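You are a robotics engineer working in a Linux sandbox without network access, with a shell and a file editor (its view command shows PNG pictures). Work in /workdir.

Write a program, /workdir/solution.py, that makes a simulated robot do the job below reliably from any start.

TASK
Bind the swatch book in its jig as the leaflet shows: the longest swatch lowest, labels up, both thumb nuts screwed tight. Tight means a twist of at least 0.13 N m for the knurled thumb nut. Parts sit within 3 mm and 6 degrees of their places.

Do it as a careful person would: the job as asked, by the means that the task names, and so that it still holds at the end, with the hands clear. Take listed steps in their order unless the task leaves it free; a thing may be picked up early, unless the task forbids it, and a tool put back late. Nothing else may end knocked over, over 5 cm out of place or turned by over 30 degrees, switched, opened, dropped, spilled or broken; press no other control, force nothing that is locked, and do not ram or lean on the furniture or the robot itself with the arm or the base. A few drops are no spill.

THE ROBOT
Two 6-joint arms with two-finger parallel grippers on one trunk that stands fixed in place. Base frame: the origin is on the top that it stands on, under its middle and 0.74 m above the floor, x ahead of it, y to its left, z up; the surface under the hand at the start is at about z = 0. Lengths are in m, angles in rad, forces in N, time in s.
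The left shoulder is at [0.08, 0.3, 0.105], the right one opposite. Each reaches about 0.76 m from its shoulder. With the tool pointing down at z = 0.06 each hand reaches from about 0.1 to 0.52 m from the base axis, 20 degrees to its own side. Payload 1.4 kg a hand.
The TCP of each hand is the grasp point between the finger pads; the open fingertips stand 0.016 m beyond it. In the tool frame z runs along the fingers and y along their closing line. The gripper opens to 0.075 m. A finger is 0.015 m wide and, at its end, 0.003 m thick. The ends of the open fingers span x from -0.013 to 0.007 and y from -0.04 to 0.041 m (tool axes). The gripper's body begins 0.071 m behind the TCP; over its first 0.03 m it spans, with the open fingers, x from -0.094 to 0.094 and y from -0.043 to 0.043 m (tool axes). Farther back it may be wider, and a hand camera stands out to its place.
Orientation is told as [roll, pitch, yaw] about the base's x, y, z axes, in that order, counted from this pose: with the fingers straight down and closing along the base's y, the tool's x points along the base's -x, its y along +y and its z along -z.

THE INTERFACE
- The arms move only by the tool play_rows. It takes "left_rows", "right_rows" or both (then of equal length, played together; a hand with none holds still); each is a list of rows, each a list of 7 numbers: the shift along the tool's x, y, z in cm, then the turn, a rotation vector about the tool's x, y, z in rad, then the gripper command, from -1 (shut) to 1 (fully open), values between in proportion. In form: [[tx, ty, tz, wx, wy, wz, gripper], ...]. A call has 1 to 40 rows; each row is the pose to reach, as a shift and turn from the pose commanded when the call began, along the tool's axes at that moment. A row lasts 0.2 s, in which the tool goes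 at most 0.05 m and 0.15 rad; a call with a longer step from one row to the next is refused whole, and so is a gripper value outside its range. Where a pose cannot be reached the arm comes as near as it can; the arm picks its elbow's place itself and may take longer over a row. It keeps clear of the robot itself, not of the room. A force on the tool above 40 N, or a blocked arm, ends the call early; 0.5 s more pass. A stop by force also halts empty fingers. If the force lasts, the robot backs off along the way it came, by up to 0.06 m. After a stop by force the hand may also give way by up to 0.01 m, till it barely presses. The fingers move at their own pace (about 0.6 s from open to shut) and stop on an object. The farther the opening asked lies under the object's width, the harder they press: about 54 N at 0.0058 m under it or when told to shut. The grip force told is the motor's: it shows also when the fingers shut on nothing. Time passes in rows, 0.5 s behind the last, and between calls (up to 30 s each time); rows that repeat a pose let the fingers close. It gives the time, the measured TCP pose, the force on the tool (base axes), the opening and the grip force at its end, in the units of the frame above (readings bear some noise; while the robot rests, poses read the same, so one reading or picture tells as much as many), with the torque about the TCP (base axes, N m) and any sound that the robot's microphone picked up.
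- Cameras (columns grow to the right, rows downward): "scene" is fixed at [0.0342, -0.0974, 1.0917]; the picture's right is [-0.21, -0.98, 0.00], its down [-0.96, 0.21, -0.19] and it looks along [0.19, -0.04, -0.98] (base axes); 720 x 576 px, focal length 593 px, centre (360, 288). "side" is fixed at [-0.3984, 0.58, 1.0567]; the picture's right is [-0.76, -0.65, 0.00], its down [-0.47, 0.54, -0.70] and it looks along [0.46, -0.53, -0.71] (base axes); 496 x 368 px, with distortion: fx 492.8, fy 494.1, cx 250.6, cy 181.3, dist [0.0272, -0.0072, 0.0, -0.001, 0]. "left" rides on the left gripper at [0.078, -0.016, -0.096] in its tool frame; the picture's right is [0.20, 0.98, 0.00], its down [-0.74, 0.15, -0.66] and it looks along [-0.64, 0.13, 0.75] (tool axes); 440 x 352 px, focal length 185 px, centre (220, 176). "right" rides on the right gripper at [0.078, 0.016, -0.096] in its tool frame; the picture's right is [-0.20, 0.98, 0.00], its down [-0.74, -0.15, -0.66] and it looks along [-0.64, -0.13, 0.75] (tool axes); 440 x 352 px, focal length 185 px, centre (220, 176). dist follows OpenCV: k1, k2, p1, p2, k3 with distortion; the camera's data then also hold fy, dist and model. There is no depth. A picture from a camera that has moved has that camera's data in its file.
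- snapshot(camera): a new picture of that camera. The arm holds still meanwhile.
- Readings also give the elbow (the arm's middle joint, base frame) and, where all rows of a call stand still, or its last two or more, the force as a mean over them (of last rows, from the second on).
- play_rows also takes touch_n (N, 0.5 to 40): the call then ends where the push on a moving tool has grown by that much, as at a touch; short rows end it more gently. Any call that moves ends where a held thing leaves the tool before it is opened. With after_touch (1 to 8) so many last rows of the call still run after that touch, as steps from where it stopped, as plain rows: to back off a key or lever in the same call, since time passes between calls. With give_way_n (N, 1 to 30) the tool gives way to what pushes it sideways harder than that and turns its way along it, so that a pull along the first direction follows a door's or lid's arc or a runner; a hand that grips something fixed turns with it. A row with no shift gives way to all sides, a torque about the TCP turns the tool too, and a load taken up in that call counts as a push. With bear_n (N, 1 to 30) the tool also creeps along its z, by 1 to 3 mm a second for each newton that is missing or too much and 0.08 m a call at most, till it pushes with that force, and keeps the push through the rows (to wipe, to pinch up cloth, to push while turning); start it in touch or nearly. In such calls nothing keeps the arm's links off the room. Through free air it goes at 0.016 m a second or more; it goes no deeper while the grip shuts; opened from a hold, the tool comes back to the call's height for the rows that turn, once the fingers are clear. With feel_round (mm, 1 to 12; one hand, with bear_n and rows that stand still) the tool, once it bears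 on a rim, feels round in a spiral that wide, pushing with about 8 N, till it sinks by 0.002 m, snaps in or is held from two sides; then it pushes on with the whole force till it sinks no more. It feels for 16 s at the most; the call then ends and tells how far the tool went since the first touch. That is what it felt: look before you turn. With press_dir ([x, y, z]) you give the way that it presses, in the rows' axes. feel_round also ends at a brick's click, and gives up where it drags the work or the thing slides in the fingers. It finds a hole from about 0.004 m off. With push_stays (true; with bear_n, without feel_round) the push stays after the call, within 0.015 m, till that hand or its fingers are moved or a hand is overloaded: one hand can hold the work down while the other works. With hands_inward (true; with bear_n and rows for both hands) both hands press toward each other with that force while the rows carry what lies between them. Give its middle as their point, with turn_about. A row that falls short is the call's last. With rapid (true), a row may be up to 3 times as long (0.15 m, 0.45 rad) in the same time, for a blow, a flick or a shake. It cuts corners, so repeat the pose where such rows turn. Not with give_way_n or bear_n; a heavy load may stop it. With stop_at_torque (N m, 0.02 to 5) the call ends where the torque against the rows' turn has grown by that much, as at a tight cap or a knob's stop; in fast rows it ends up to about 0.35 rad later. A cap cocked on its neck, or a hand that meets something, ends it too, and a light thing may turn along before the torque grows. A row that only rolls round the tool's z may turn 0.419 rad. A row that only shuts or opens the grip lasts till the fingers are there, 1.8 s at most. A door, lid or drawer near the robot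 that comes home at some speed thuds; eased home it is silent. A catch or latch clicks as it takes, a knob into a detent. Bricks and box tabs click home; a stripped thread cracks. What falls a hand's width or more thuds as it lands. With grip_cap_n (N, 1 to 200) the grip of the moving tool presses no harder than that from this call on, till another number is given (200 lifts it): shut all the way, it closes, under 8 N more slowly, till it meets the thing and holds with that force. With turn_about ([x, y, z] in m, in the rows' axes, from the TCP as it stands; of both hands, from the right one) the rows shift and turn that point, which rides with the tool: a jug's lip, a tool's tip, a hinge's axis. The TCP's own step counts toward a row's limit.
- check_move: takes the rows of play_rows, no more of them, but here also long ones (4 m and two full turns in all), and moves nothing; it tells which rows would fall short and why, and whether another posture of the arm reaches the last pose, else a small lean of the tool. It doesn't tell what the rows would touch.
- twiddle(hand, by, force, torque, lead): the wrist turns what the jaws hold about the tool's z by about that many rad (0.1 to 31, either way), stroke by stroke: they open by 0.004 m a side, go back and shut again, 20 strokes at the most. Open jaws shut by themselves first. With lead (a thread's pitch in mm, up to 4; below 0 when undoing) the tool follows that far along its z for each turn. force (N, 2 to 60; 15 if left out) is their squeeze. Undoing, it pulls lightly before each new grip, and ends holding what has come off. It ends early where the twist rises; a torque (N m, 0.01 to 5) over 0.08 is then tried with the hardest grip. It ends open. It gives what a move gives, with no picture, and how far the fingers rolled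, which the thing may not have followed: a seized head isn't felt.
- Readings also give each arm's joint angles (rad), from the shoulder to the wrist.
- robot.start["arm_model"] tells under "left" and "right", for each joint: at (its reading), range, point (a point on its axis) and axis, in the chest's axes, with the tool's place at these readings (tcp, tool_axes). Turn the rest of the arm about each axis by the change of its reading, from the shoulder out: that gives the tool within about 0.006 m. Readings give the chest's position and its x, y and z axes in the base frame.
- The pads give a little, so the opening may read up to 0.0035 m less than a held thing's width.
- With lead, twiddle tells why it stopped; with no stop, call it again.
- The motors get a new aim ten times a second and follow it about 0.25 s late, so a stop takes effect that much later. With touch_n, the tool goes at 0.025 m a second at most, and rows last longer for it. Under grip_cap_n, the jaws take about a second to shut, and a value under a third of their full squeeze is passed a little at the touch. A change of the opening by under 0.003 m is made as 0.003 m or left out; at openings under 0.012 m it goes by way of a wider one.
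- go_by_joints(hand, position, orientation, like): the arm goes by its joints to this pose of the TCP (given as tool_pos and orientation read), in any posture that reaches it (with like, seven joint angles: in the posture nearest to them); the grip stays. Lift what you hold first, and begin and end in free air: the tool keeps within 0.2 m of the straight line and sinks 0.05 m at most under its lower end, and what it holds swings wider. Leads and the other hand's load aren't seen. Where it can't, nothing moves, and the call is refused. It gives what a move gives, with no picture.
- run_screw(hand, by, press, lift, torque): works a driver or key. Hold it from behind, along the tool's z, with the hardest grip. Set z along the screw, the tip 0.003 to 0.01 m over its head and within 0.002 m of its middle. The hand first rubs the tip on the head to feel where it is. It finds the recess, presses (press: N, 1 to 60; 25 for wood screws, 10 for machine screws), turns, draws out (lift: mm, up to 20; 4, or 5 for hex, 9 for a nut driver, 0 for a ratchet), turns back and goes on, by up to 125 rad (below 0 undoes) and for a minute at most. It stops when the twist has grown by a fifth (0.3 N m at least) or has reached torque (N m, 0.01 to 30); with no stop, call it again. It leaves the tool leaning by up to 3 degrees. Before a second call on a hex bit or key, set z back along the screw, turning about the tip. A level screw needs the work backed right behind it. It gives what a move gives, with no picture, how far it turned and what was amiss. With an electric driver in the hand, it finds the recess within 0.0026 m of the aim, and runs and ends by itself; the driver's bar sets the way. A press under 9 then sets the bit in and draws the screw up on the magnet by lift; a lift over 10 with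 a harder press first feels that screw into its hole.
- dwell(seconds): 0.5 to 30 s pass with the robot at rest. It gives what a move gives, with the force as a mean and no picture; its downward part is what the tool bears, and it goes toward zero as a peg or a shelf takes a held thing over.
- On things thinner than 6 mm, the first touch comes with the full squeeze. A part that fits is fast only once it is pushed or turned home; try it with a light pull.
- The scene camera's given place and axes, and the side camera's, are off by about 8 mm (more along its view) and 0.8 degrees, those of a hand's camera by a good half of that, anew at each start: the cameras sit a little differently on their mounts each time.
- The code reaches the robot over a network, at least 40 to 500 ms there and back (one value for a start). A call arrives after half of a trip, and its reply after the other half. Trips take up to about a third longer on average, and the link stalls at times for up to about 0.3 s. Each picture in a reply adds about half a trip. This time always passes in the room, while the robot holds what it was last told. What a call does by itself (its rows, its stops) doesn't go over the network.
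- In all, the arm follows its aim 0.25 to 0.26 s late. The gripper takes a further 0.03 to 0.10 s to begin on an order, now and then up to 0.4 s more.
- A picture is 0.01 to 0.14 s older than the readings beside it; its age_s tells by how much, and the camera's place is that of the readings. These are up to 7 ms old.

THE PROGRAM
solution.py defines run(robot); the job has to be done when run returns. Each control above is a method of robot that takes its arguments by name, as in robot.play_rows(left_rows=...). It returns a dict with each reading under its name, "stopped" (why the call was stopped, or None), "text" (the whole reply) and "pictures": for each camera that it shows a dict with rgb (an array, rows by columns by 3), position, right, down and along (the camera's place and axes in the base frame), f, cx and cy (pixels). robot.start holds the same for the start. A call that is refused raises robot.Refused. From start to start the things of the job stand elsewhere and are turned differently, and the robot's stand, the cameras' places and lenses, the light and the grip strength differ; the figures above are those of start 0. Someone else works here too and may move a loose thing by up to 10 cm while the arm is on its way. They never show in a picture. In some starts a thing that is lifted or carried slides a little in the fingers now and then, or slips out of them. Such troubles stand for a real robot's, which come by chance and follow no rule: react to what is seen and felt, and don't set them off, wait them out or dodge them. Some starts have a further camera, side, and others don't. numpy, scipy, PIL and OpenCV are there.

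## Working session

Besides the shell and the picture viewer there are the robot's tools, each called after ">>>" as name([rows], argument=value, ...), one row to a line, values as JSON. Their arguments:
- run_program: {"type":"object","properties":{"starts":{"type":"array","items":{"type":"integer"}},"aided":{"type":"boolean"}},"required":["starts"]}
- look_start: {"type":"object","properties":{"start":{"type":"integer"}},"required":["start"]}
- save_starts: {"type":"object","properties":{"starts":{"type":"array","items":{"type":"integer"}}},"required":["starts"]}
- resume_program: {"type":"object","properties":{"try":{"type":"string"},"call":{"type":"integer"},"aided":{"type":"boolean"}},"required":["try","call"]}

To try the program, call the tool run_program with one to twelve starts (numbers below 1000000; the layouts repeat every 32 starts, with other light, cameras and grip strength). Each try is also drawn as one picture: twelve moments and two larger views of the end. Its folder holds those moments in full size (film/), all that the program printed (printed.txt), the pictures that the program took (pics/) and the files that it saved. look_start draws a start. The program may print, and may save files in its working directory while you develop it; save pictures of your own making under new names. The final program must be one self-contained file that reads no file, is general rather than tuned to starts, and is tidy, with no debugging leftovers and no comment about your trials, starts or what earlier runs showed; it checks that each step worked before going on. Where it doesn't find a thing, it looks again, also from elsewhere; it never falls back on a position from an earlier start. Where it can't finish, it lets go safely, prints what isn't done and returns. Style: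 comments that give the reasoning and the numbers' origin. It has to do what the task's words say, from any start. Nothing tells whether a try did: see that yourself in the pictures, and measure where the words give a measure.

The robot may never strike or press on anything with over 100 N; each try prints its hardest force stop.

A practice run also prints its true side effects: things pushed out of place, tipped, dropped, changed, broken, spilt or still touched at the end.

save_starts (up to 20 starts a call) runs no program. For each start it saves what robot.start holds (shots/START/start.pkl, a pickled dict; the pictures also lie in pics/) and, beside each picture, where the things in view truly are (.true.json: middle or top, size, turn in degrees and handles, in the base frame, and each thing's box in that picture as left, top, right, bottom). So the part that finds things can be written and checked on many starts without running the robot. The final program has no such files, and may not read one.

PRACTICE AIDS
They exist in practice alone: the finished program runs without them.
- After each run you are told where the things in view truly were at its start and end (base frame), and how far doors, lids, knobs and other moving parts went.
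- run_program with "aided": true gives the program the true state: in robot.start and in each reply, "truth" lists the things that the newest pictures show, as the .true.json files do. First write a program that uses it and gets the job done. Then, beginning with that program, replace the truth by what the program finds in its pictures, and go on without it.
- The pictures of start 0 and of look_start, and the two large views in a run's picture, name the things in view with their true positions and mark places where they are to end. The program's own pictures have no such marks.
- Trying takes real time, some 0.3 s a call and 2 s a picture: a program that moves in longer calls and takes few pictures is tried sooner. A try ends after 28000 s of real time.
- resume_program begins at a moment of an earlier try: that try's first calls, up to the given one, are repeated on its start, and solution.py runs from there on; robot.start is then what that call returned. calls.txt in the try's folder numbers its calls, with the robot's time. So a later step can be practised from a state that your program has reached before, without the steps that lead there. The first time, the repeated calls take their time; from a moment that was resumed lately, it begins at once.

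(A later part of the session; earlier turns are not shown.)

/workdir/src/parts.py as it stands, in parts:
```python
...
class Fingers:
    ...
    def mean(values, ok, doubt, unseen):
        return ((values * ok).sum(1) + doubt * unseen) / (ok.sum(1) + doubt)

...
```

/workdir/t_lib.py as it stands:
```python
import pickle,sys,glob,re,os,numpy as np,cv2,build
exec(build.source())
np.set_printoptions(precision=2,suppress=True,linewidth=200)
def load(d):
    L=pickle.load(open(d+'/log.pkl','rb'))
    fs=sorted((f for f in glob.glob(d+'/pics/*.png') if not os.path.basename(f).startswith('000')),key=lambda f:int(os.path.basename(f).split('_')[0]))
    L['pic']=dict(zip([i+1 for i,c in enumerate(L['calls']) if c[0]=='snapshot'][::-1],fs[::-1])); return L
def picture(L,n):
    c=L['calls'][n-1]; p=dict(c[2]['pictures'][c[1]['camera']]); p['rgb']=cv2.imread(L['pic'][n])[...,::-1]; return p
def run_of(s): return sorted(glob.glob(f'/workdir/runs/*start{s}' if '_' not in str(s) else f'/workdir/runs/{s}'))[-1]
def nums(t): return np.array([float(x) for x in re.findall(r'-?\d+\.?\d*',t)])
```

```bash
cd /workdir; python - <<'E'
from t_lib import *
for d in sorted(glob.glob('runs/019_*')):
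    L=load(d); N=L['notes']; line=''; free=None
    for k,(l,n,t) in enumerate(N):
        if t.startswith('PUT') and 'nut' in t:
            if line: print(line)
            arm=[x[2] for x in N[:k] if x[2].startswith('PICK')][-1].split('nut ')[1][0]
            st=[x[2] for x in N[:k] if x[2].startswith('  stroke')][-1]; line=f'{d[-2:]} {arm} z{nums(t)[-1]:.1f} free {nums(st)[:3].mean():.2f}:'
        if t.startswith('TURN'):
            v=nums(N[k-1][2]); h,tw=nums(t)
            line+=f' {h:.1f}' + (f'[{tw:.2f} {v[4]:.0f}N {v[0]:.2f} {v[1]:.2f} {v[2]:.2f} z{v[7]:.0f}]' if tw>0.045 else '')
    if line: print(line)
E
```

```text
64 r z-3.2 free 0.11: 3.8 2.4 2.4 2.1 1.1 0.4 0.0[0.12 31N 0.07 0.17 0.43 z41] -0.3[0.15 29N 0.30 0.08 0.38 z41] -1.1[0.14 29N 0.26 0.17 0.30 z41] 0.1[0.17 30N 0.31 0.23 0.30 z42]
64 r z-2.8 free 0.12:
64 r z-3.2 free 0.10: 3.1 2.8 2.3 1.3 0.3 0.8 0.1 -0.9[0.17 34N 0.39 0.23 0.19 z42] -1.2[0.19 33N 0.40 0.26 0.22 z40]
65 r z-3.0 free 0.11: 3.3 3.3 2.7 1.4 0.6 -0.3 -0.2[0.05 30N 0.10 0.11 0.25 z43] -2.4[0.05 32N 0.26 0.07 0.14 z42] -0.9[0.07 30N 0.24 0.18 0.11 z43] -0.0[0.10 29N 0.30 0.15 0.17 z42] -0.0[0.11 31N 0.30 0.19 0.17 z42] -1.4[0.22 42N 0.43 0.30 0.25 z42]
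65 r z-3.3 free 0.12: 3.8 3.4 3.4 0.6 1.2 1.1 0.1 -1.4[0.11 33N 0.24 0.26 0.19 z42] 1.1[0.16 32N 0.32 0.26 0.26 z40] -0.3[0.20 33N 0.39 0.29 0.28 z43]
66 l z-3.4 free 0.11: 4.1 3.4 3.8 1.8 1.9 1.4 1.0[0.05 35N 0.10 0.08 0.29 z41] 0.7[0.19 33N 0.23 0.36 0.30 z39]
66 l z-3.7 free 0.10: 0.5 4.0 2.2 3.5 2.4 1.7 0.9 0.1[0.25 33N 0.30 0.38 0.37 z40]
68 r z-2.6 free 0.11: 3.1 2.8 2.4 1.4 0.1 0.2 -1.2 -1.3[0.20 32N 0.37 0.31 0.25 z43]
68 r z-3.0 free 0.11: 4.9 4.6 4.7 3.8 3.2 3.1 0.4 0.4 -1.4[0.23 30N 0.33 0.35 0.34 z42]
69 r z-2.2 free 0.08:
69 r z-2.5 free 0.11:
69 r z-2.7 free 0.08: 4.6 3.3 2.6 2.2 1.4 1.6 0.1 -0.8[0.13 33N 0.30 0.20 0.12 z41] -1.1[0.13 30N 0.28 0.20 0.14 z41] -1.4[0.16 32N 0.34 0.18 0.19 z44] -0.9[0.19 32N 0.35 0.24 0.20 z43]
69 r z-4.2 free 0.11: 3.4 3.6 3.0 1.7 1.3 1.4 0.6 -0.4[0.23 36N 0.42 0.35 0.23 z41]
74 l z-2.4 free 0.10: 5.5 5.0 6.4 2.7 1.5 1.6 1.3 -0.0[0.05 33N 0.27 0.12 0.09 z42] 0.5[0.09 30N 0.28 0.17 0.14 z42] -0.1[0.09 31N 0.30 0.17 0.14 z41] 0.2[0.14 33N 0.34 0.22 0.19 z40] 0.6[0.14 34N 0.34 0.21 0.19 z41] 1.1[0.17 35N 0.35 0.29 0.21 z42] 5.1 5.3 5.2 2.2 2.1 2.3 1.1 1.8[0.07 11N 0.11 0.19 0.22 z41] -0.7[0.10 31N 0.28 0.18 0.15 z41] 1.2[0.13 32N 0.31 0.21 0.17 z42] 1.4[0.16 33N 0.36 0.25 0.16 z42] 1.0[0.19 34N 0.35 0.26 0.26 z41]
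75 r z-1.7 free 0.08: 4.1 4.0 3.2 2.5 1.8 1.2 -0.5 -0.7[0.09 34N 0.26 0.15 0.10 z41] -0.9[0.11 33N 0.29 0.15 0.15 z42] -0.7[0.10 34N 0.30 0.14 0.10 z42] -0.3[0.14 33N 0.33 0.20 0.15 z40] -0.3[0.16 35N 0.34 0.23 0.17 z40] -0.1[0.18 37N 0.37 0.24 0.18 z41]
75 r z-2.0 free 0.10: 3.3 3.1 2.8 3.2 3.7 2.7 1.5 3.0 2.3 2.7 3.1 2.3 2.3 2.6 1.9 1.4 1.1 1.1 2.0 1.5 0.8 1.0 0.9 0.8 0.5 -0.8 -0.1 0.1 -1.2 0.0 -0.8[0.17 36N 0.20 0.34 0.28 z42]
80 r z-3.6 free 0.10: 4.0 3.2 2.1 0.6 0.8 0.4 -0.4[0.05 27N 0.06 0.09 0.29 z41] -1.1[0.07 27N 0.26 0.15 0.11 z39] -1.8[0.12 29N 0.30 0.24 0.12 z43]
 5.2 5.1 5.4 2.9 2.9 1.8 0.4 0.4[0.11 34N 0.30 0.16 0.18 z42] 0.7[0.11 32N 0.27 0.22 0.14 z42] 1.2[0.13 34N 0.30 0.21 0.19 z42] 1.6 0.9[0.19 33N 0.38 0.28 0.22 z41]
87 r z-4.1 free 0.10: 4.8 5.1 4.1 4.3 3.2 3.7 3.5 4.1 3.7 3.3 3.2 2.6 2.5 2.9 2.7 2.6 2.1 1.9 2.4 2.0 2.7 1.9 2.1 1.2 0.9 1.1 1.0 0.5 0.2 0.6 -0.3 -0.2 -1.1 -0.1[0.14 31N 0.13 0.21 0.38 z44] -1.1[0.17 28N 0.27 0.28 0.24 z44] -1.1[0.14 29N 0.22 0.32 0.17 z44] -0.7[0.14 28N 0.18 0.33 0.20 z41] -1.0[0.07 32N 0.09 0.34 0.06 z44] -0.5[0.07 29N 0.11 0.28 0.10 z43] -1.0[0.10 29N 0.17 0.36 0.07 z42] -0.6[0.12 29N 0.14 0.35 0.15 z42] -1.7[0.11 29N 0.13 0.37 0.13 z42] 0.0[0.10 31N 0.12 0.34 0.12 z43] -1.2[0.11 31N 0.16 0.35 0.11 z43] -0.7[0.11 31N 0.13 0.36 0.12 z42] -0.5[0.14 32N 0.15 0.39 0.16 z43] -0.8[0.14 33N 0.16 0.37 0.17 z42] -0.9[0.14 32N 0.17 0.36 0.17 z43] -0.5[0.14 32N 0.16 0.37 0.19 z44] -1.3[0.15 33N 0.18 0.38 0.19 z43] -0.9[0.16 32N 0.21 0.39 0.17 z43] -1.6[0.17 33N 0.19 0.44 0.17 z43] -1.2[0.16 33N 0.20 0.37 0.20 z43] -1.2[0.17 33N 0.21 0.40 0.20 z43]
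90 r z-3.2 free 0.11: 3.8 3.5 3.4 1.6 0.9 0.2 -1.8 -0.1[0.18 30N 0.34 0.29 0.26 z41]
90 r z-2.3 free 0.10: 2.9 2.2 2.0 0.1 0.6 -0.2 -0.6 0.0[0.23 31N 0.40 0.32 0.25 z42]
```

```bash
cd /workdir && wc -l src/*.py && cat src/base.py src/view.py
```

```text
   221 src/arm.py
   123 src/base.py
    75 src/belief.py
    66 src/collect.py
    55 src/dev.py
   241 src/eyes.py
   595 src/job.py
   373 src/parts.py
   119 src/room.py
   108 src/view.py
  1976 total
from contextlib import suppress
from math import acos, asin, atan2, cos, hypot, pi, radians, sin

import cv2
import numpy as np
from scipy.spatial.transform import Rotation


def rot_x(a):
    c, s = cos(a), sin(a)
    return np.array([[1, 0, 0], [0, c, -s], [0, s, c]])


def rot_y(a):
    c, s = cos(a), sin(a)
    return np.array([[c, 0, s], [0, 1, 0], [-s, 0, c]])


def rot_z(a):
    c, s = cos(a), sin(a)
    return np.array([[c, -s, 0], [s, c, 0], [0, 0, 1]])


def rot(vector):
    return cv2.Rodrigues(np.asarray(vector, float))[0]


def rotvec(R):
    return Rotation.from_matrix(R).as_rotvec()


def pose(R=None, p=(0, 0, 0)):
    T = np.eye(4)
    if R is not None:
        T[:3, :3] = R
    T[:3, 3] = p
    return T


def flat(x, y, z, yaw=0.0):
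    return pose(rot_z(yaw), (x, y, z))


def inv(T):
    return pose(T[:3, :3].T, -T[:3, :3].T @ T[:3, 3])


def apply(T, points):
    return np.asarray(points, float) @ T[:3, :3].T + T[:3, 3]


def moved(T, d):
    """T shifted by d[:3] and turned about its own origin by d[3:], both in the outer axes."""
    return pose(rot(d[3:]) @ T[:3, :3], T[:3, 3] + d[:3])


def raised(T, dz):
    return pose(T[:3, :3], T[:3, 3] + [0, 0, dz])


def difference(A, B):
    """The d for which moved(B, d) is A."""
    return np.r_[A[:3, 3] - B[:3, 3], rotvec(A[:3, :3] @ B[:3, :3].T)]


def yaw_of(T):
    return atan2(T[1, 0], T[0, 0])


def wrap(a):
    return (a + pi) % (2 * pi) - pi


DOWN = np.diag([-1.0, 1.0, -1.0])
FLANGE = np.array([[0, 0, 1.0], [0, 1, 0], [-1, 0, 0]])
UPPER, FORE, BEND, LINK = 264.0, hypot(245, 60), atan2(60, 245), 74.0
TCP = np.array([44.0, 0.0, 166.3])
LOW = np.array([-2.58, -1.536, -1.536, -1.536, -1.536, -2.059])
HIGH = np.array([2.58, 2.059, 1.483, 1.536, 1.536, 2.059])


def chain(side, q):
    """Axis and place of each joint, and the tool's pose."""
    R = rot_z(q[0])
    axes, places = [R[:, 2], R[:, 1], R[:, 1], R[:, 1]], [np.array([60.0, 300.0 * side, 105.0])]
    places.append(places[-1] + 20 * R[:, 0])
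    R = R @ rot_y(q[1])
    places.append(places[-1] + UPPER * R[:, 2])
    R = R @ rot_y(q[2])
    places.append(places[-1] + R @ [245.0, 0.0, 60.0])
    R = R @ rot_y(q[3])
    places += [places[-1] + LINK * R[:, 0]] * 2
    axes.append(R[:, 2])
    R = R @ rot_z(q[4]) @ rot_x(q[5])
    axes.append(R[:, 0])
    R = R @ FLANGE
    return np.array(axes), np.array(places), pose(R, places[-1] + R @ TCP)


def forward(side, q):
    return chain(side, q)[2]


def inverse(side, T):
    """Joint angles for a tool pose, elbow up, ranges not checked; None if it is too far."""
    R = T[:3, :3]
    w = T[:3, 3] - R @ TCP - [60, 300 * side, 105]
    q0 = atan2(w[1], w[0])
    L = rot_z(-q0) @ R @ FLANGE.T
    pitch = atan2(-L[2, 0], L[0, 0])
    r, z = hypot(w[0], w[1]) - 20 - LINK * cos(pitch), w[2] + LINK * sin(pitch)
    d = hypot(r, z)
    if not 50 < d < UPPER + FORE - 1:
        return None
    up = atan2(z, r) + acos((UPPER ** 2 + d * d - FORE ** 2) / (2 * UPPER * d))
    q1 = pi / 2 - up
    q2 = BEND - atan2(z - UPPER * sin(up), r - UPPER * cos(up)) - q1
    return np.array([q0, q1, q2, pitch - q1 - q2, asin(np.clip(L[1, 0], -1, 1)), atan2(-L[1, 2], L[1, 1])])


def margin(q):
    """How far the joints are from the ends of their ranges."""
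    return -1.0 if q is None else min((q - LOW).min(), (HIGH - q).min())


class View:
    """A picture with its camera, as an ideal pinhole."""

    def __init__(self, picture, greys):
        self.focal = np.array([picture['f'], picture.get('fy') or picture['f']])
        self.centre = np.array([picture['cx'], picture['cy']]) - 0.5
        self.rgb = np.asarray(picture['rgb'], np.float32)
        self.hidden = np.zeros(self.rgb.shape[:2], np.uint8)
        if np.any(picture.get('dist')):
            K = np.array([[self.focal[0], 0, self.centre[0]], [0, self.focal[1], self.centre[1]], [0, 0, 1]])
            lens = np.array(picture['dist'], float)
            self.rgb = cv2.undistort(self.rgb, K, lens)
            self.hidden = (cv2.undistort(self.hidden + 255, K, lens) < 255).astype(np.uint8)
        self.hidden[:3] = self.hidden[-3:] = self.hidden[:, :3] = self.hidden[:, -3:] = 1
        axes = np.array([picture['right'], picture['down'], picture['along']]).T
        self.T = pose(Rotation.from_matrix(axes).as_matrix(), 1e3 * np.array(picture['position']))
        # The grey table fills most of the mid-bright, nearly colourless pixels: it is the white balance.
        pixels = self.rgb[::3, ::3].reshape(-1, 3)
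        grey = (pixels.min(1) > 0.68 * pixels.max(1)) & (pixels.max(1) > 95)
        if grey.mean() > 0.1 or not greys:
            greys.append(np.median(pixels[grey] if grey.any() else pixels, axis=0))
        # Tints: brightness, red against green and green against blue, as logarithms taken against the table.
        logs = np.log(cv2.GaussianBlur(self.rgb, (0, 0), 0.6) / np.median(greys, axis=0) + 0.08)
        self.tints = (logs @ np.array([[1 / 3, 1, 0], [1 / 3, -1, 1], [1 / 3, 0, -1]])).astype(np.float32)
        self.maps = {}
        self.trace = []  # dev

    def pixel(self, points):
        """Where points in the camera's frame show."""
        return points[..., :2] / np.maximum(points[..., 2:], 1.0) * self.focal + self.centre

    def shows(self, uv):
        h, w = self.hidden.shape
        return self.hidden[np.clip(uv[..., 1], 0, h - 1).astype(int), np.clip(uv[..., 0], 0, w - 1).astype(int)] == 0

    def sample(self, uv):
        return lookup(self.rgb, uv)

    def likeness(self, colours, shade):
        """Per pixel, near 1 for one of these tints. Shade and sheen thin a colour, so strong ones get more room."""
        key = (*colours, shade)
        if key not in self.maps:
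            distance = np.inf
            for mean in np.array(colours, np.float32):
                spread = np.array([shade, 0.05 + 0.17 * abs(mean[1:]).max(), 0.06 + 0.2 * abs(mean[2])], np.float32)
                distance = np.minimum(distance, (((self.tints - mean) / spread) ** 2).sum(2))
            self.maps[key] = 1 / (1 + (distance / 4) ** 2)
        return self.maps[key]

    def busy(self):
        """Per pixel, 1 within about 25 mm of a change of tint and 0 on the bare table."""
        if 'busy' not in self.maps:
            size = 2 * int(25 * self.focal[0] / max(self.T[2, 3], 100)) + 1
            window = np.ones((size, size), np.uint8)
            self.maps['busy'] = ((cv2.dilate(self.tints, window) - cv2.erode(self.tints, window)).max(2) > 0.2).astype(np.float32)
        return self.maps['busy']

    def hide(self, T, points, grow=2):
        """Marks what a convex thing at the pose T (camera frame) covers."""
        X = apply(T, points)
        if X[:, 2].max() < 10:
            return
        # Corners behind the lens are drawn forward along the thing till they are in front of it.
        front, behind = X[X[:, 2] >= 10], X[X[:, 2] < 10]
        cuts = [a + (b - a) * (a[2] - 10) / (a[2] - b[2]) for a in front for b in behind]
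        hull = cv2.convexHull(np.round(self.pixel(np.array([*front, *cuts]))).astype(np.int32))
        cv2.fillConvexPoly(self.hidden, hull, 1)
        cv2.polylines(self.hidden, [hull], True, 1, 2 * grow + 1)


def lookup(image, uv):
    """Bilinear samples of an image, for an array of places of any shape."""
    places = np.asarray(uv, np.float32).reshape(-1, 2)
    count = len(places)
    places = np.resize(places, (count // 1024 + 1, 1024, 2))
    values = cv2.remap(image, places, None, cv2.INTER_LINEAR, borderMode=cv2.BORDER_REPLICATE)
    return values.reshape((-1,) + image.shape[2:])[:count].reshape(np.shape(uv)[:-1] + image.shape[2:])


def find_edges(view, uv, normal, reach):
    """Offset of the colour step next to each point, along its normal, its strength and its bright side."""
    steps = np.arange(-reach - 2.5, reach + 2.6, 0.5)
    line = uv[:, None] + steps[:, None] * normal[:, None]
    along = normal[:, None, ::-1] * [-0.7, 0.7]
    profile = (view.sample(line - along) + view.sample(line) + view.sample(line + along)) / 3
    slope = np.linalg.norm(profile[:, 4:] - profile[:, :-4], axis=2)
    peak = (slope[:, 1:-1] >= slope[:, :-2]) & (slope[:, 1:-1] >= slope[:, 2:])
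    # Among clear steps the nearest one wins, so that a stronger step further off does not capture the point.
    merit = peak * slope[:, 1:-1] / (slope[:, 1:-1] + 40) * np.exp(-0.5 * (steps[3:-3] / reach) ** 2)
    rows, best = np.arange(len(uv)), merit.argmax(1)
    strength = slope[rows, best + 1] * (merit.max(1) > 0)
    # Lenses blur in linear light, so the step's middle is found there.
    window = np.clip(best[:, None] + np.arange(-2, 9), 0, len(steps) - 1)
    light = (profile[rows[:, None], window] / 255) ** 2.2
    before, after = light[:, :2].mean(1), light[:, -2:].mean(1)
    level = (light * ((after - before) / (after + before + 0.004) ** 2)[:, None]).sum(2)
    rise = level[:, 2:] - level[:, :-2]
    rise = np.maximum(rise - 0.35 * rise.max(1, keepdims=True), 0) + 1e-12
    bright = np.tanh(4 * (after - before).sum(1) / (after + before + 0.004).sum(1))
    return (rise * steps[window][:, 1:-1]).sum(1) / rise.sum(1), strength, bright


def nominal_mount(side):
    along = np.array([-0.6428, 0.1332 * side, 0.7544])
    right = np.array([along[1], -along[0], 0]) / hypot(*along[:2])
    return pose(Rotation.from_matrix(np.array([right, np.cross(along, right), along]).T).as_matrix(), (78.2, -16.2 * side, -96.5))
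```

```bash
cd /workdir && cat src/parts.py src/belief.py
```

```text
# ---------------------------------------------------------------------------------------------- parts
# A part's frame has its origin on its underside midway between the two holes, and x towards the binding end.
HOLES = np.array([[-22.5, 0.0], [22.5, 0.0]])
POST_TOP = 49.6
JIG_TOP, FENCE, PIN_TOP, REST_TOP = 10.0, 5.8, 10.0, 12.0
BOOK_IN_JIG = flat(41.5, 0, JIG_TOP)
WHITE, NAVY, WOOD = [(0.2, 0.01, 0.0)], [(-0.66, -0.03, -0.24)], [(-0.08, 0.19, 0.29)]
BRASS = [(-0.58, 0.25, 0.97), (-0.15, 0.13, 0.75), (0.2, 0.0, 0.47)]


def box_rim(x0, x1, half, step):
    """Points round a rectangle, each with its outward normal: x, y, nx, ny."""
    corners = np.array([[x0, -half], [x1, -half], [x1, half], [x0, half], [x0, -half]], float)
    return np.vstack([line_rim(a, b, step) for a, b in zip(corners, corners[1:])])


def line_rim(a, b, step):
    length = np.linalg.norm(b - a)
    way = (b - a) / length
    at = np.linspace(2.5, length - 2.5, max(int(length / step), 3))
    return np.c_[a + at[:, None] * way, np.tile([way[1], -way[0]], (len(at), 1))]


def circle_rim(x, y, radius, count):
    a = np.arange(count) * 2 * pi / count
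    return np.c_[x + radius * np.cos(a), y + radius * np.sin(a), np.cos(a), np.sin(a)]


def at_height(xy, z):
    return np.c_[np.asarray(xy, float)[:, :2], np.broadcast_to(z, len(xy))]


def grid(xs, ys):
    return np.array([(x, y) for x in xs for y in ys], float)


class Part:
    """A flat part with two holes. Subclasses change the outline and the marks."""

    two_ended, spin = True, 1.0

    def __init__(self, name, x0, x1, width, thick, colours, shade=0.28):
        self.name, self.x0, self.x1, self.half, self.thick = name, x0, x1, width / 2, thick
        self.colours, self.shade = colours, shade
        # A part as grey as the table is told from it by its edges and holes alone.
        self.pale = colours[0][0] > -0.5 and np.abs(colours[0][1:]).max() < 0.1
        self.rim = box_rim(x0, x1, self.half, 4.0)
        self.bores, self.rings = [circle_rim(x, y, 3.6, 16) for x, y in HOLES], []
        self.face = grid(np.linspace(x0 + 20, x1 - 5, 8), np.array([-0.6, -0.3, 0.3, 0.6]) * self.half)
        self.spots = HOLES
        self.marks = []
        self.grips, self.reach_below = (0, -12, -30, -50), 1.5
        self.guides = at_height(HOLES, 0)

    def covers(self, T, points, room):
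        """Which of the points lie over or under the part at the pose T."""
        x, y, _ = apply(inv(T), points).T
        return (x > self.x0 - room) & (x < self.x1 + room) & (np.abs(y) < self.half + room)

    def corners(self, top=None):
        xy = grid((self.x0, self.x1), (-self.half, self.half))
        return np.vstack([at_height(xy, 0), at_height(xy, top or self.thick)])

    def hulls(self):
        return [self.corners()]

    def outline(self, eye):
        """Edge points, their directions and, where a side wall shows, the wall's upper edge."""
        def facing(rim):
            sight = eye[:2] - rim[:, :2]
            return (sight * rim[:, 2:]).sum(1) / np.hypot(*sight.T)

        # Seen at a slant a hole is a lens between its near upper and its far lower rim; the lens's corners are left out.
        walled = np.vstack([self.rim] + [(bore * [1, 1, -1, -1])[np.abs(facing(bore)) > 0.5] for bore in self.bores])
        rim = np.vstack([walled] + self.rings)
        upper = at_height(rim, self.thick)
        points = upper.copy()
        points[:len(walled)][facing(walled) > 0, 2] = 0
        return points, np.c_[-rim[:, 3], rim[:, 2], np.zeros(len(rim))], upper


class Swatch(Part):
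    def __init__(self, name, length, colour, shade=0.28):
        super().__init__(name + ' swatch', 35.5 - length, 35.5, 54, 4, [colour], shade)
        self.marks = [(at_height(grid((self.x0 + 4, self.x0 + 10), (-20, -12, -4)), 4), WHITE)]


class Header(Part):
    two_ended = False

    def __init__(self):
        super().__init__('header card', -35.5, 35.5, 56, 3, NAVY)
        self.grips = (0, -12, 12)
        self.face = np.vstack([grid(np.linspace(-12, 12, 5), (-6, 0, 6)), grid((-31, 31), np.linspace(-22, 22, 5))])


class Strip(Part):
    two_ended = False

    def __init__(self):
        super().__init__('binding strip', -34, 34, 18, 4, [(-0.1, 0.02, 0.0)], 0.5)
        self.grips = (0,)
        self.face = grid(np.linspace(-15, 15, 6), (-4, 0, 4))


class Posts(Part):
    """The board's brass posts, whose tips stay in sight when the swatches hide the board."""

    def __init__(self, foot):
        super().__init__('back board', -25, 25, 5, POST_TOP, BRASS)
        self.foot = foot

    def outline(self, eye):
        points, ways = [], []
        for x, y in HOLES:
            away = atan2(y - eye[1], x - eye[0])
            for a in (away + pi / 2, away - pi / 2):
                for z in np.linspace(self.foot + 3, POST_TOP - 1.5, 6):
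                    points.append((x + 2.5 * cos(a), y + 2.5 * sin(a), z))
                    ways.append((0, 0, 1))
            for a in away + np.linspace(-0.7, 0.7, 4):
                points.append((x + 1.9 * cos(a), y + 1.9 * sin(a), POST_TOP))
                ways.append((-sin(a), cos(a), 0))
        return np.array(points), np.array(ways, float), np.array(points)


class Board(Part):
    def __init__(self):
        super().__init__('back board', -142.5, 59.5, 60, 3.6, NAVY)
        self.spots = np.array([[49.5, 0.0]])
        self.bores = [circle_rim(*self.spots[0], 4.0, 16)]
        self.marks = [(at_height(HOLES, 46), BRASS)]
        self.grips, self.reach_below = (-40, -20, -60, -5, -78), 1.2
        self.guides = at_height(grid((-130, 49.5), (0,)), 0)

    def hulls(self):
        return [self.corners()] + [np.array([(x + dx, y + dy, z) for dx, dy in grid((-3, 3), (-3, 3)) for z in (0, POST_TOP)])
                                   for x, y in HOLES]

    def outline(self, eye):
        return [np.vstack(both) for both in zip(super().outline(eye), Posts(self.thick).outline(eye))]


class Nut(Part):
    # No picture tells how it is turned, so that angle is kept fixed.
    two_ended, spin = False, 0.001

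    def __init__(self, name):
        # Under the hand its bright top mirrors the black gripper and turns brown.
        super().__init__(name, -9.85, 9.85, 19.7, 13, BRASS + [(-1.2, 0.24, 0.9)], 0.3)
        self.rim, self.bores, self.spots = circle_rim(0, 0, 9.85, 28), [], np.zeros((0, 2))
        self.face = np.vstack([circle_rim(0, 0, 5.5, 8)[:, :2], [[0, 0]]])
        self.grips, self.reach_below, self.guides = (0,), -4.0, np.zeros((1, 3))

    def outline(self, eye):
        points, ways, _ = super().outline(eye)
        # Both rims are chamfered.
        points[:, 2] = np.clip(points[:, 2], 0.7, self.thick - 0.7)
        return points, ways, points


class Jig(Part):
    """Its frame has its origin under its middle, and x towards the pin."""

    two_ended = False

    def __init__(self):
        super().__init__('jig', -120.65, 120.65, 103.3, JIG_TOP, WOOD)
        self.spots = grid((-111.1, 111.1), (-45.2, 45.2))
        self.bores, self.rings = [], [circle_rim(x, y, 4.2, 12) for x, y in self.spots]
        self.face = grid(np.linspace(-100, 100, 12), (-44, 44))


class Leaflet(Part):
    """Its frame has its origin on the middle of its lower edge, and x up the sheet."""

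    two_ended = False
    LEAN = atan2(265, 190)

    def __init__(self):
        super().__init__('leaflet', 0, 326, 420, 0.5, WHITE)
        self.rim = self.rim[self.rim[:, 0] < 130]
        self.bores, self.spots = [], np.zeros((0, 2))
        self.face = self.rim[:, :2] - 4 * self.rim[:, 2:]


class Fingers:
    """The outline of the two fingers in the tool's frame."""

    # x, distance outwards from the pad, z: from the far foot of the pad over the tip to the back of the finger.
    LINE = np.array([[-44.6, 1.6, -29.8], [-6.1, -0.4, 13.6], [6.6, 0.1, 15.8],
                     [6.6, 3.0, 14.4], [6.9, 7.5, -12.2], [7.0, 21.4, -45.8]])
    HULL = np.vstack([LINE, [[-70, 0, -58], [8, -0.5, -60], [8, 25, -54], [8, 23, -75]]])

    def __init__(self, opening):
        self.opening = opening

    def both(self, points):
        return [points * [1, side, 1] + [0, side * self.opening / 2, 0] for side in (1, -1)]

    def outline(self, eye=None):
        points, ways = [], []
        for line, side in zip(self.both(self.LINE), (1, -1)):
            for a, b, count in zip(line, line[1:], (14, 3, 1, 6, 12)):
                points.append(a + np.linspace(0, 1, count + 2)[1:-1, None] * (b - a))
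                ways.append(np.tile(side * (b - a) / np.linalg.norm(b - a), (count, 1)))
        return np.vstack(points), np.vstack(ways), np.vstack(points)


SWATCHES = [Swatch('black', 172, (-0.87, 0.02, -0.04)), Swatch('blue', 160, (-0.42, -0.26, -0.52)),
            Swatch('green', 148, (-0.58, -0.53, 0.35)), Swatch('red', 136, (-0.58, 0.94, -0.1)),
            Swatch('orange', 124, (-0.35, 0.53, 0.6)), Swatch('yellow', 112, (-0.25, 0.14, 0.97)),
            Swatch('pink', 100, (0.02, 0.35, -0.16)), Swatch('white', 88, WHITE[0], 0.2)]
BOARD, POSTS, HEADER, STRIP, JIG, LEAFLET = Board(), Posts(0), Header(), Strip(), Jig(), Leaflet()
NUTS = [Nut('first thumb nut'), Nut('second thumb nut')]
STACK = SWATCHES + [HEADER, STRIP]
# Strong colours are found first and then left out, so that they can't be taken for the dull ones.
SEARCH_ORDER = SWATCHES[1:7] + [BOARD, SWATCHES[0], SWATCHES[7], HEADER, STRIP] + NUTS


# ---------------------------------------------------------------------------------------------- finding
def score(view, part, poses, gap=3.0):
    """How well the part fits the picture at each pose (camera frame): 0 to 1."""
    def seen(points):
        uv = view.pixel(np.einsum('nij,kj->nki', poses[:, :3, :3], points, optimize=True) + poses[:, None, :3, 3])
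        return uv, view.shows(uv)

    def contrast(a, b):
        d = ((lookup(view.tints, a) - lookup(view.tints, b)) ** 2).sum(-1)
        return d / (d + 0.1 ** 2)

    def mean(values, ok, doubt, unseen):
        return ((values * ok).sum(1) + doubt * unseen) / (ok.sum(1) + doubt)

    like = view.likeness(part.colours, part.shade)
    rim = part.rim[::max(len(part.rim) // 36, 1)]
    eye = inv(poses[0])[:3, 3] if isinstance(part, Nut) else None
    low = 0 if eye is None else part.thick * (((eye[:2] - rim[:, :2]) * rim[:, 2:]).sum(1) > 0)
    inner, ok_inner = seen(at_height(rim[:, :2] - gap * rim[:, 2:], part.thick))
    outer, ok_outer = seen(at_height(rim[:, :2] + gap * rim[:, 2:], part.thick - low))
    inside = lookup(like, inner)
    edge = inside * contrast(inner, outer)
    if not part.pale:
        edge *= 1 - 0.7 * lookup(like, outer)
    face, ok_face = seen(at_height(part.face, part.thick))
    total = 0.55 * mean(edge, ok_inner & ok_outer, 0.15 * len(rim), 0.2)
    total += 0.25 * mean(lookup(like, face), ok_face, 1, 0.2)
    weight = 0.8
    if len(part.spots):
        spot, ok_spot = seen(at_height(part.spots, part.thick))
        beside = [contrast(spot, seen(at_height(part.spots + way, part.thick))[0]) for way in ([-7, 0], [0, -6], [0, 6])]
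        share = 0.35 if part.pale else 0.15
        total += share * mean(np.min(beside, axis=0), ok_spot, 0.2, 0.4)
        weight += share
    for points, colour in part.marks:
        mark, ok_mark = seen(points)
        total += 0.12 * mean(lookup(view.likeness(colour, 0.45), mark), ok_mark, 0.2, 0.4)
        weight += 0.12
    return total / weight


def shaken(poses, steps):
    """Poses moved by steps along and about their own axes."""
    D = np.tile(np.eye(4), (len(steps), 1, 1))
    D[:, :3, :3] = Rotation.from_rotvec(steps[:, 3:]).as_matrix()
    D[:, :3, 3] = steps[:, :3]
    return poses @ D


def climb(view, part, poses, spread, rounds=12, tries=40):
    """Improves each pose by ever smaller random steps; returns scores and poses, best first."""
    rng = np.random.default_rng(0)
    for k in range(rounds):
        steps = rng.normal(size=(len(poses), tries, 6)) * spread * 0.8 ** k * rng.uniform(0.2, 1, (len(poses), tries, 1))
        steps[:, 0] = 0
        trial = shaken(np.repeat(poses, tries, 0), steps.reshape(-1, 6))
        scores = score(view, part, trial, 4.0 if k < rounds // 3 else 2.5).reshape(len(poses), tries)
        poses = trial[scores.argmax(1) + tries * np.arange(len(poses))]
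    order = np.argsort(-scores.max(1))
    return scores.max(1)[order], poses[order]


def search(view, camera, part, z, around=None, radius=None, yaws=None, loose=False):
    """Looks for a part lying at about height z; returns (score, pose in the base frame) of the best places."""
    step = 4.0 if part.half < 12 else 7.0
    if around is None:
        middles = grid(np.arange(-40, 760, step), np.arange(-800, 800, step))
    else:
        middles = grid(np.arange(-radius, radius + 1, step), np.arange(-radius, radius + 1, step))
        middles = middles[np.hypot(*middles.T) <= radius] + around[:2]
    to_camera = inv(camera)
    # A place is worth a try if the colour there is right, or if it is out of sight and the rest may show.
    ring = middles[:, None] + circle_rim(0, 0, 0.5 * part.half, 6)[:, :2]
    uv = view.pixel(apply(to_camera, np.dstack([ring, np.full(ring.shape[:2], z + part.thick)])))
    ok = view.shows(uv)
    keep = (np.where(ok, lookup(view.likeness(part.colours, part.shade), uv), 0.5 * (around is not None)).mean(1) > 0.3)
    if part.pale:
        keep &= np.where(ok, lookup(view.busy(), uv), 1).mean(1) > 0.5
    middles = middles[keep]
    if yaws is None:
        yaws = [0.0] if isinstance(part, Nut) else np.arange(0, pi, min(0.26, 16 / (part.x1 - part.x0)))
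        ends = (0, pi) if part.two_ended else (0,)
    else:
        ends = (0,)
    if not len(middles):
        return []
    from_middle = flat(-(part.x0 + part.x1) / 2, 0, 0)
    scores, turns = np.zeros(len(middles)), np.zeros(len(middles))
    for yaw in yaws:
        for first in range(0, len(middles), 4000):
            some = slice(first, first + 4000)
            poses = np.tile(flat(0, 0, z, yaw), (len(middles[some]), 1, 1))
            poses[:, :2, 3] = middles[some]
            trial = score(view, part, to_camera @ poses @ from_middle, step * 0.7)
            turns[some] = np.where(trial > scores[some], yaw, turns[some])
            scores[some] = np.maximum(trial, scores[some])
    starts = []
    while len(starts) < 14 * len(ends) and scores.max() > 0.1:
        k = scores.argmax()
        starts += [to_camera @ flat(*middles[k], z, turns[k] + end) @ from_middle for end in ends]
        scores[np.hypot(*(middles - middles[k]).T) < 1.6 * step] = 0
    if not starts:
        return []
    tilt = 0.1 if loose else 0.0
    scores, poses = climb(view, part, np.array(starts), np.array([5, 5, 60 * tilt, tilt, tilt, 0.1 * (len(part.spots) > 0)]))
    return [(s, camera @ T) for s, T in zip(scores, poses)]


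class Fit:
    """Moves the pose T (camera frame) till the shape's outline lies on the picture's edges.

    It holds the pose, the information H and the gradient g that the edges give there, and how well they agree."""

    def __init__(self, view, shape, T, prior, covariance, reaches=(4, 3, 2, 1.5)):
        self.agree = 0.0
        # A seventh unknown is how far blur and sharpening shift every edge to its bright side: about 0.2 px.
        stiffness = np.pad(np.linalg.inv(covariance), (0, 1))
        bias = 0.0
        for reach in reaches:
            points, ways, upper = shape.outline(inv(T)[:3, 3])
            X = apply(T, points)
            uv = view.pixel(X)
            ok = view.shows(uv) & (X[:, 2] > 20)
            if ok.sum() < 10:
                return
            points, uv = points[ok], uv[ok]
            tangent = view.pixel(X[ok] + 0.1 * ways[ok] @ T[:3, :3].T) - uv
            normal = tangent[:, ::-1] * [-1, 1] / (np.linalg.norm(tangent, axis=1, keepdims=True) + 1e-9)
            offset, strength, bright = find_edges(view, uv, normal, reach)
            # A side wall a pixel or two wide blurs into the edge, and a faint edge is noisy.
            wall = np.abs(((view.pixel(apply(T, upper[ok])) - uv) * normal).sum(1))
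            sigma = np.sqrt(0.25 ** 2 + (0.5 * np.minimum(wall, 2)) ** 2 + (5 / (strength + 1e-3)) ** 2)
            found = uv + offset[:, None] * normal
            for _ in range(3):
                X = apply(T, points)
                miss = ((view.pixel(X) - found) * normal).sum(1) + bias * bright
                pull = normal * view.focal / X[:, 2:]
                pull = np.c_[pull, -(pull * X[:, :2]).sum(1) / X[:, 2]]
                J = np.c_[pull, np.cross(X - T[:3, 3], pull), bright]
                weight = 1 / sigma ** 2 / (1 + (miss / (sigma * reach / 1.5)) ** 2) ** 2
                H, g = J.T @ (J * weight[:, None]), -J.T @ (weight * miss)
                H[6, 6] += 0.2 ** -2
                g[6] -= bias * 0.2 ** -2
                step = np.linalg.solve(H + stiffness, g + stiffness @ np.r_[difference(prior, T), 0])
                T, bias, g = moved(T, step[:6]), bias + step[6], g - H @ step
        self.T, self.H, self.g = T, H[:6, :6] - np.outer(H[6, :6], H[6, :6]) / H[6, 6], g[:6] - H[6, :6] * g[6] / H[6, 6]
        # Edges along and across the part are counted apart: a card slid lengthwise still fits its long sides.
        good = (np.abs(miss) < 0.4 + 1.2 * np.minimum(sigma, 1)) & (strength > 8)
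        shares = np.c_[ways[ok, 1] ** 2, 1 - ways[ok, 1] ** 2]
        self.agree = ((good @ shares + 3 * good.mean()) / (shares.sum(0) + 3)).min()
        view.trace.append((shape, view.pixel(apply(T, points)), good, miss, bias, points))  # dev


# ---------------------------------------------------------------------------------------------- estimation
class Belief:
    """One Kalman filter over all that is uncertain: the arms' errors, the cameras' places and the parts' poses.

    Entries are poses (errors as in moved) or plain vectors. As they share one covariance, a close look at one
    part also corrects the arm, the scene camera and every part that only the scene camera has seen."""

    def __init__(self):
        self.mean, self.place, self.P = {}, {}, np.zeros((0, 0))

    def __getitem__(self, name):
        return self.mean[name]

    def restart(self, name, mean, sigma):
        if name not in self.place:
            self.place[name] = np.arange(len(self.P), len(self.P) + len(sigma))
            self.P = np.pad(self.P, (0, len(sigma)))
        self.mean[name] = mean
        self.loosen(name, sigma, 0.0)

    def loosen(self, name, sigma, keep=1.0):
        at = self.place[name]
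        self.P[at] *= np.reshape(keep, (-1, 1))
        self.P[:, at] *= keep
        self.P[at, at] += np.square(sigma)

    @staticmethod
    def _changed(mean, error):
        return moved(mean, error) if mean.ndim == 2 else mean + error

    def _slope(self, predict, names):
        value, columns = predict(), []
        for name in names:
            mean = self.mean[name]
            for step in 1e-4 * np.eye(len(self.place[name])):
                self.mean[name] = self._changed(mean, step)
                other = predict()
                turn = other[:3, :3] @ value[:3, :3].T
                columns.append([*(other[:3, 3] - value[:3, 3]), *((turn - turn.T)[[2, 0, 1], [1, 2, 0]] / 2)])
            self.mean[name] = mean
        return value, np.array(columns).T / 1e-4, np.concatenate([self.place[name] for name in names])

    def spread(self, predict, names):
        """The pose that predict() makes of the named entries, and its covariance."""
        value, J, at = self._slope(predict, names)
        return value, J @ self.P[np.ix_(at, at)] @ J.T

    def learn(self, predict, names, fit, gate=35):
        """Takes in that predict() was measured by the fit, unless its chi squared is beyond the gate."""
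        noise = np.linalg.inv(fit.H + np.diag(sigmas(300, 300, 3, 3) ** -2.0))
        # Neighbouring edge points share their errors, so the fit is trusted less than it claims.
        seen, extra, noise = fit.T, noise @ fit.g, 2 * noise + np.diag(sigmas(0.12, 0.2, 0.002, 0.0015) ** 2)
        before, error = dict(self.mean), np.zeros(len(self.P))
        for _ in range(3):
            value, J, at = self._slope(predict, names)
            innovation = difference(seen, value) + extra + J @ error[at]
            inverse_s = np.linalg.inv(J @ self.P[np.ix_(at, at)] @ J.T + noise)
            gain = self.P[:, at] @ J.T @ inverse_s
            error = gain @ innovation
            self.mean = {name: self._changed(mean, error[self.place[name]]) for name, mean in before.items()}
            if np.abs(extra - innovation)[3:].max() < 0.015:
                break
        self.surprise = innovation @ inverse_s @ innovation  # dev
        if innovation @ inverse_s @ innovation > gate:
            self.mean = before
            return False
        self.P -= gain @ J @ self.P[at]
        self.P = (self.P + self.P.T) / 2
        return True


def sigmas(xy, z, tilt, yaw):
    return np.array([xy, xy, z, tilt, tilt, yaw])
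```

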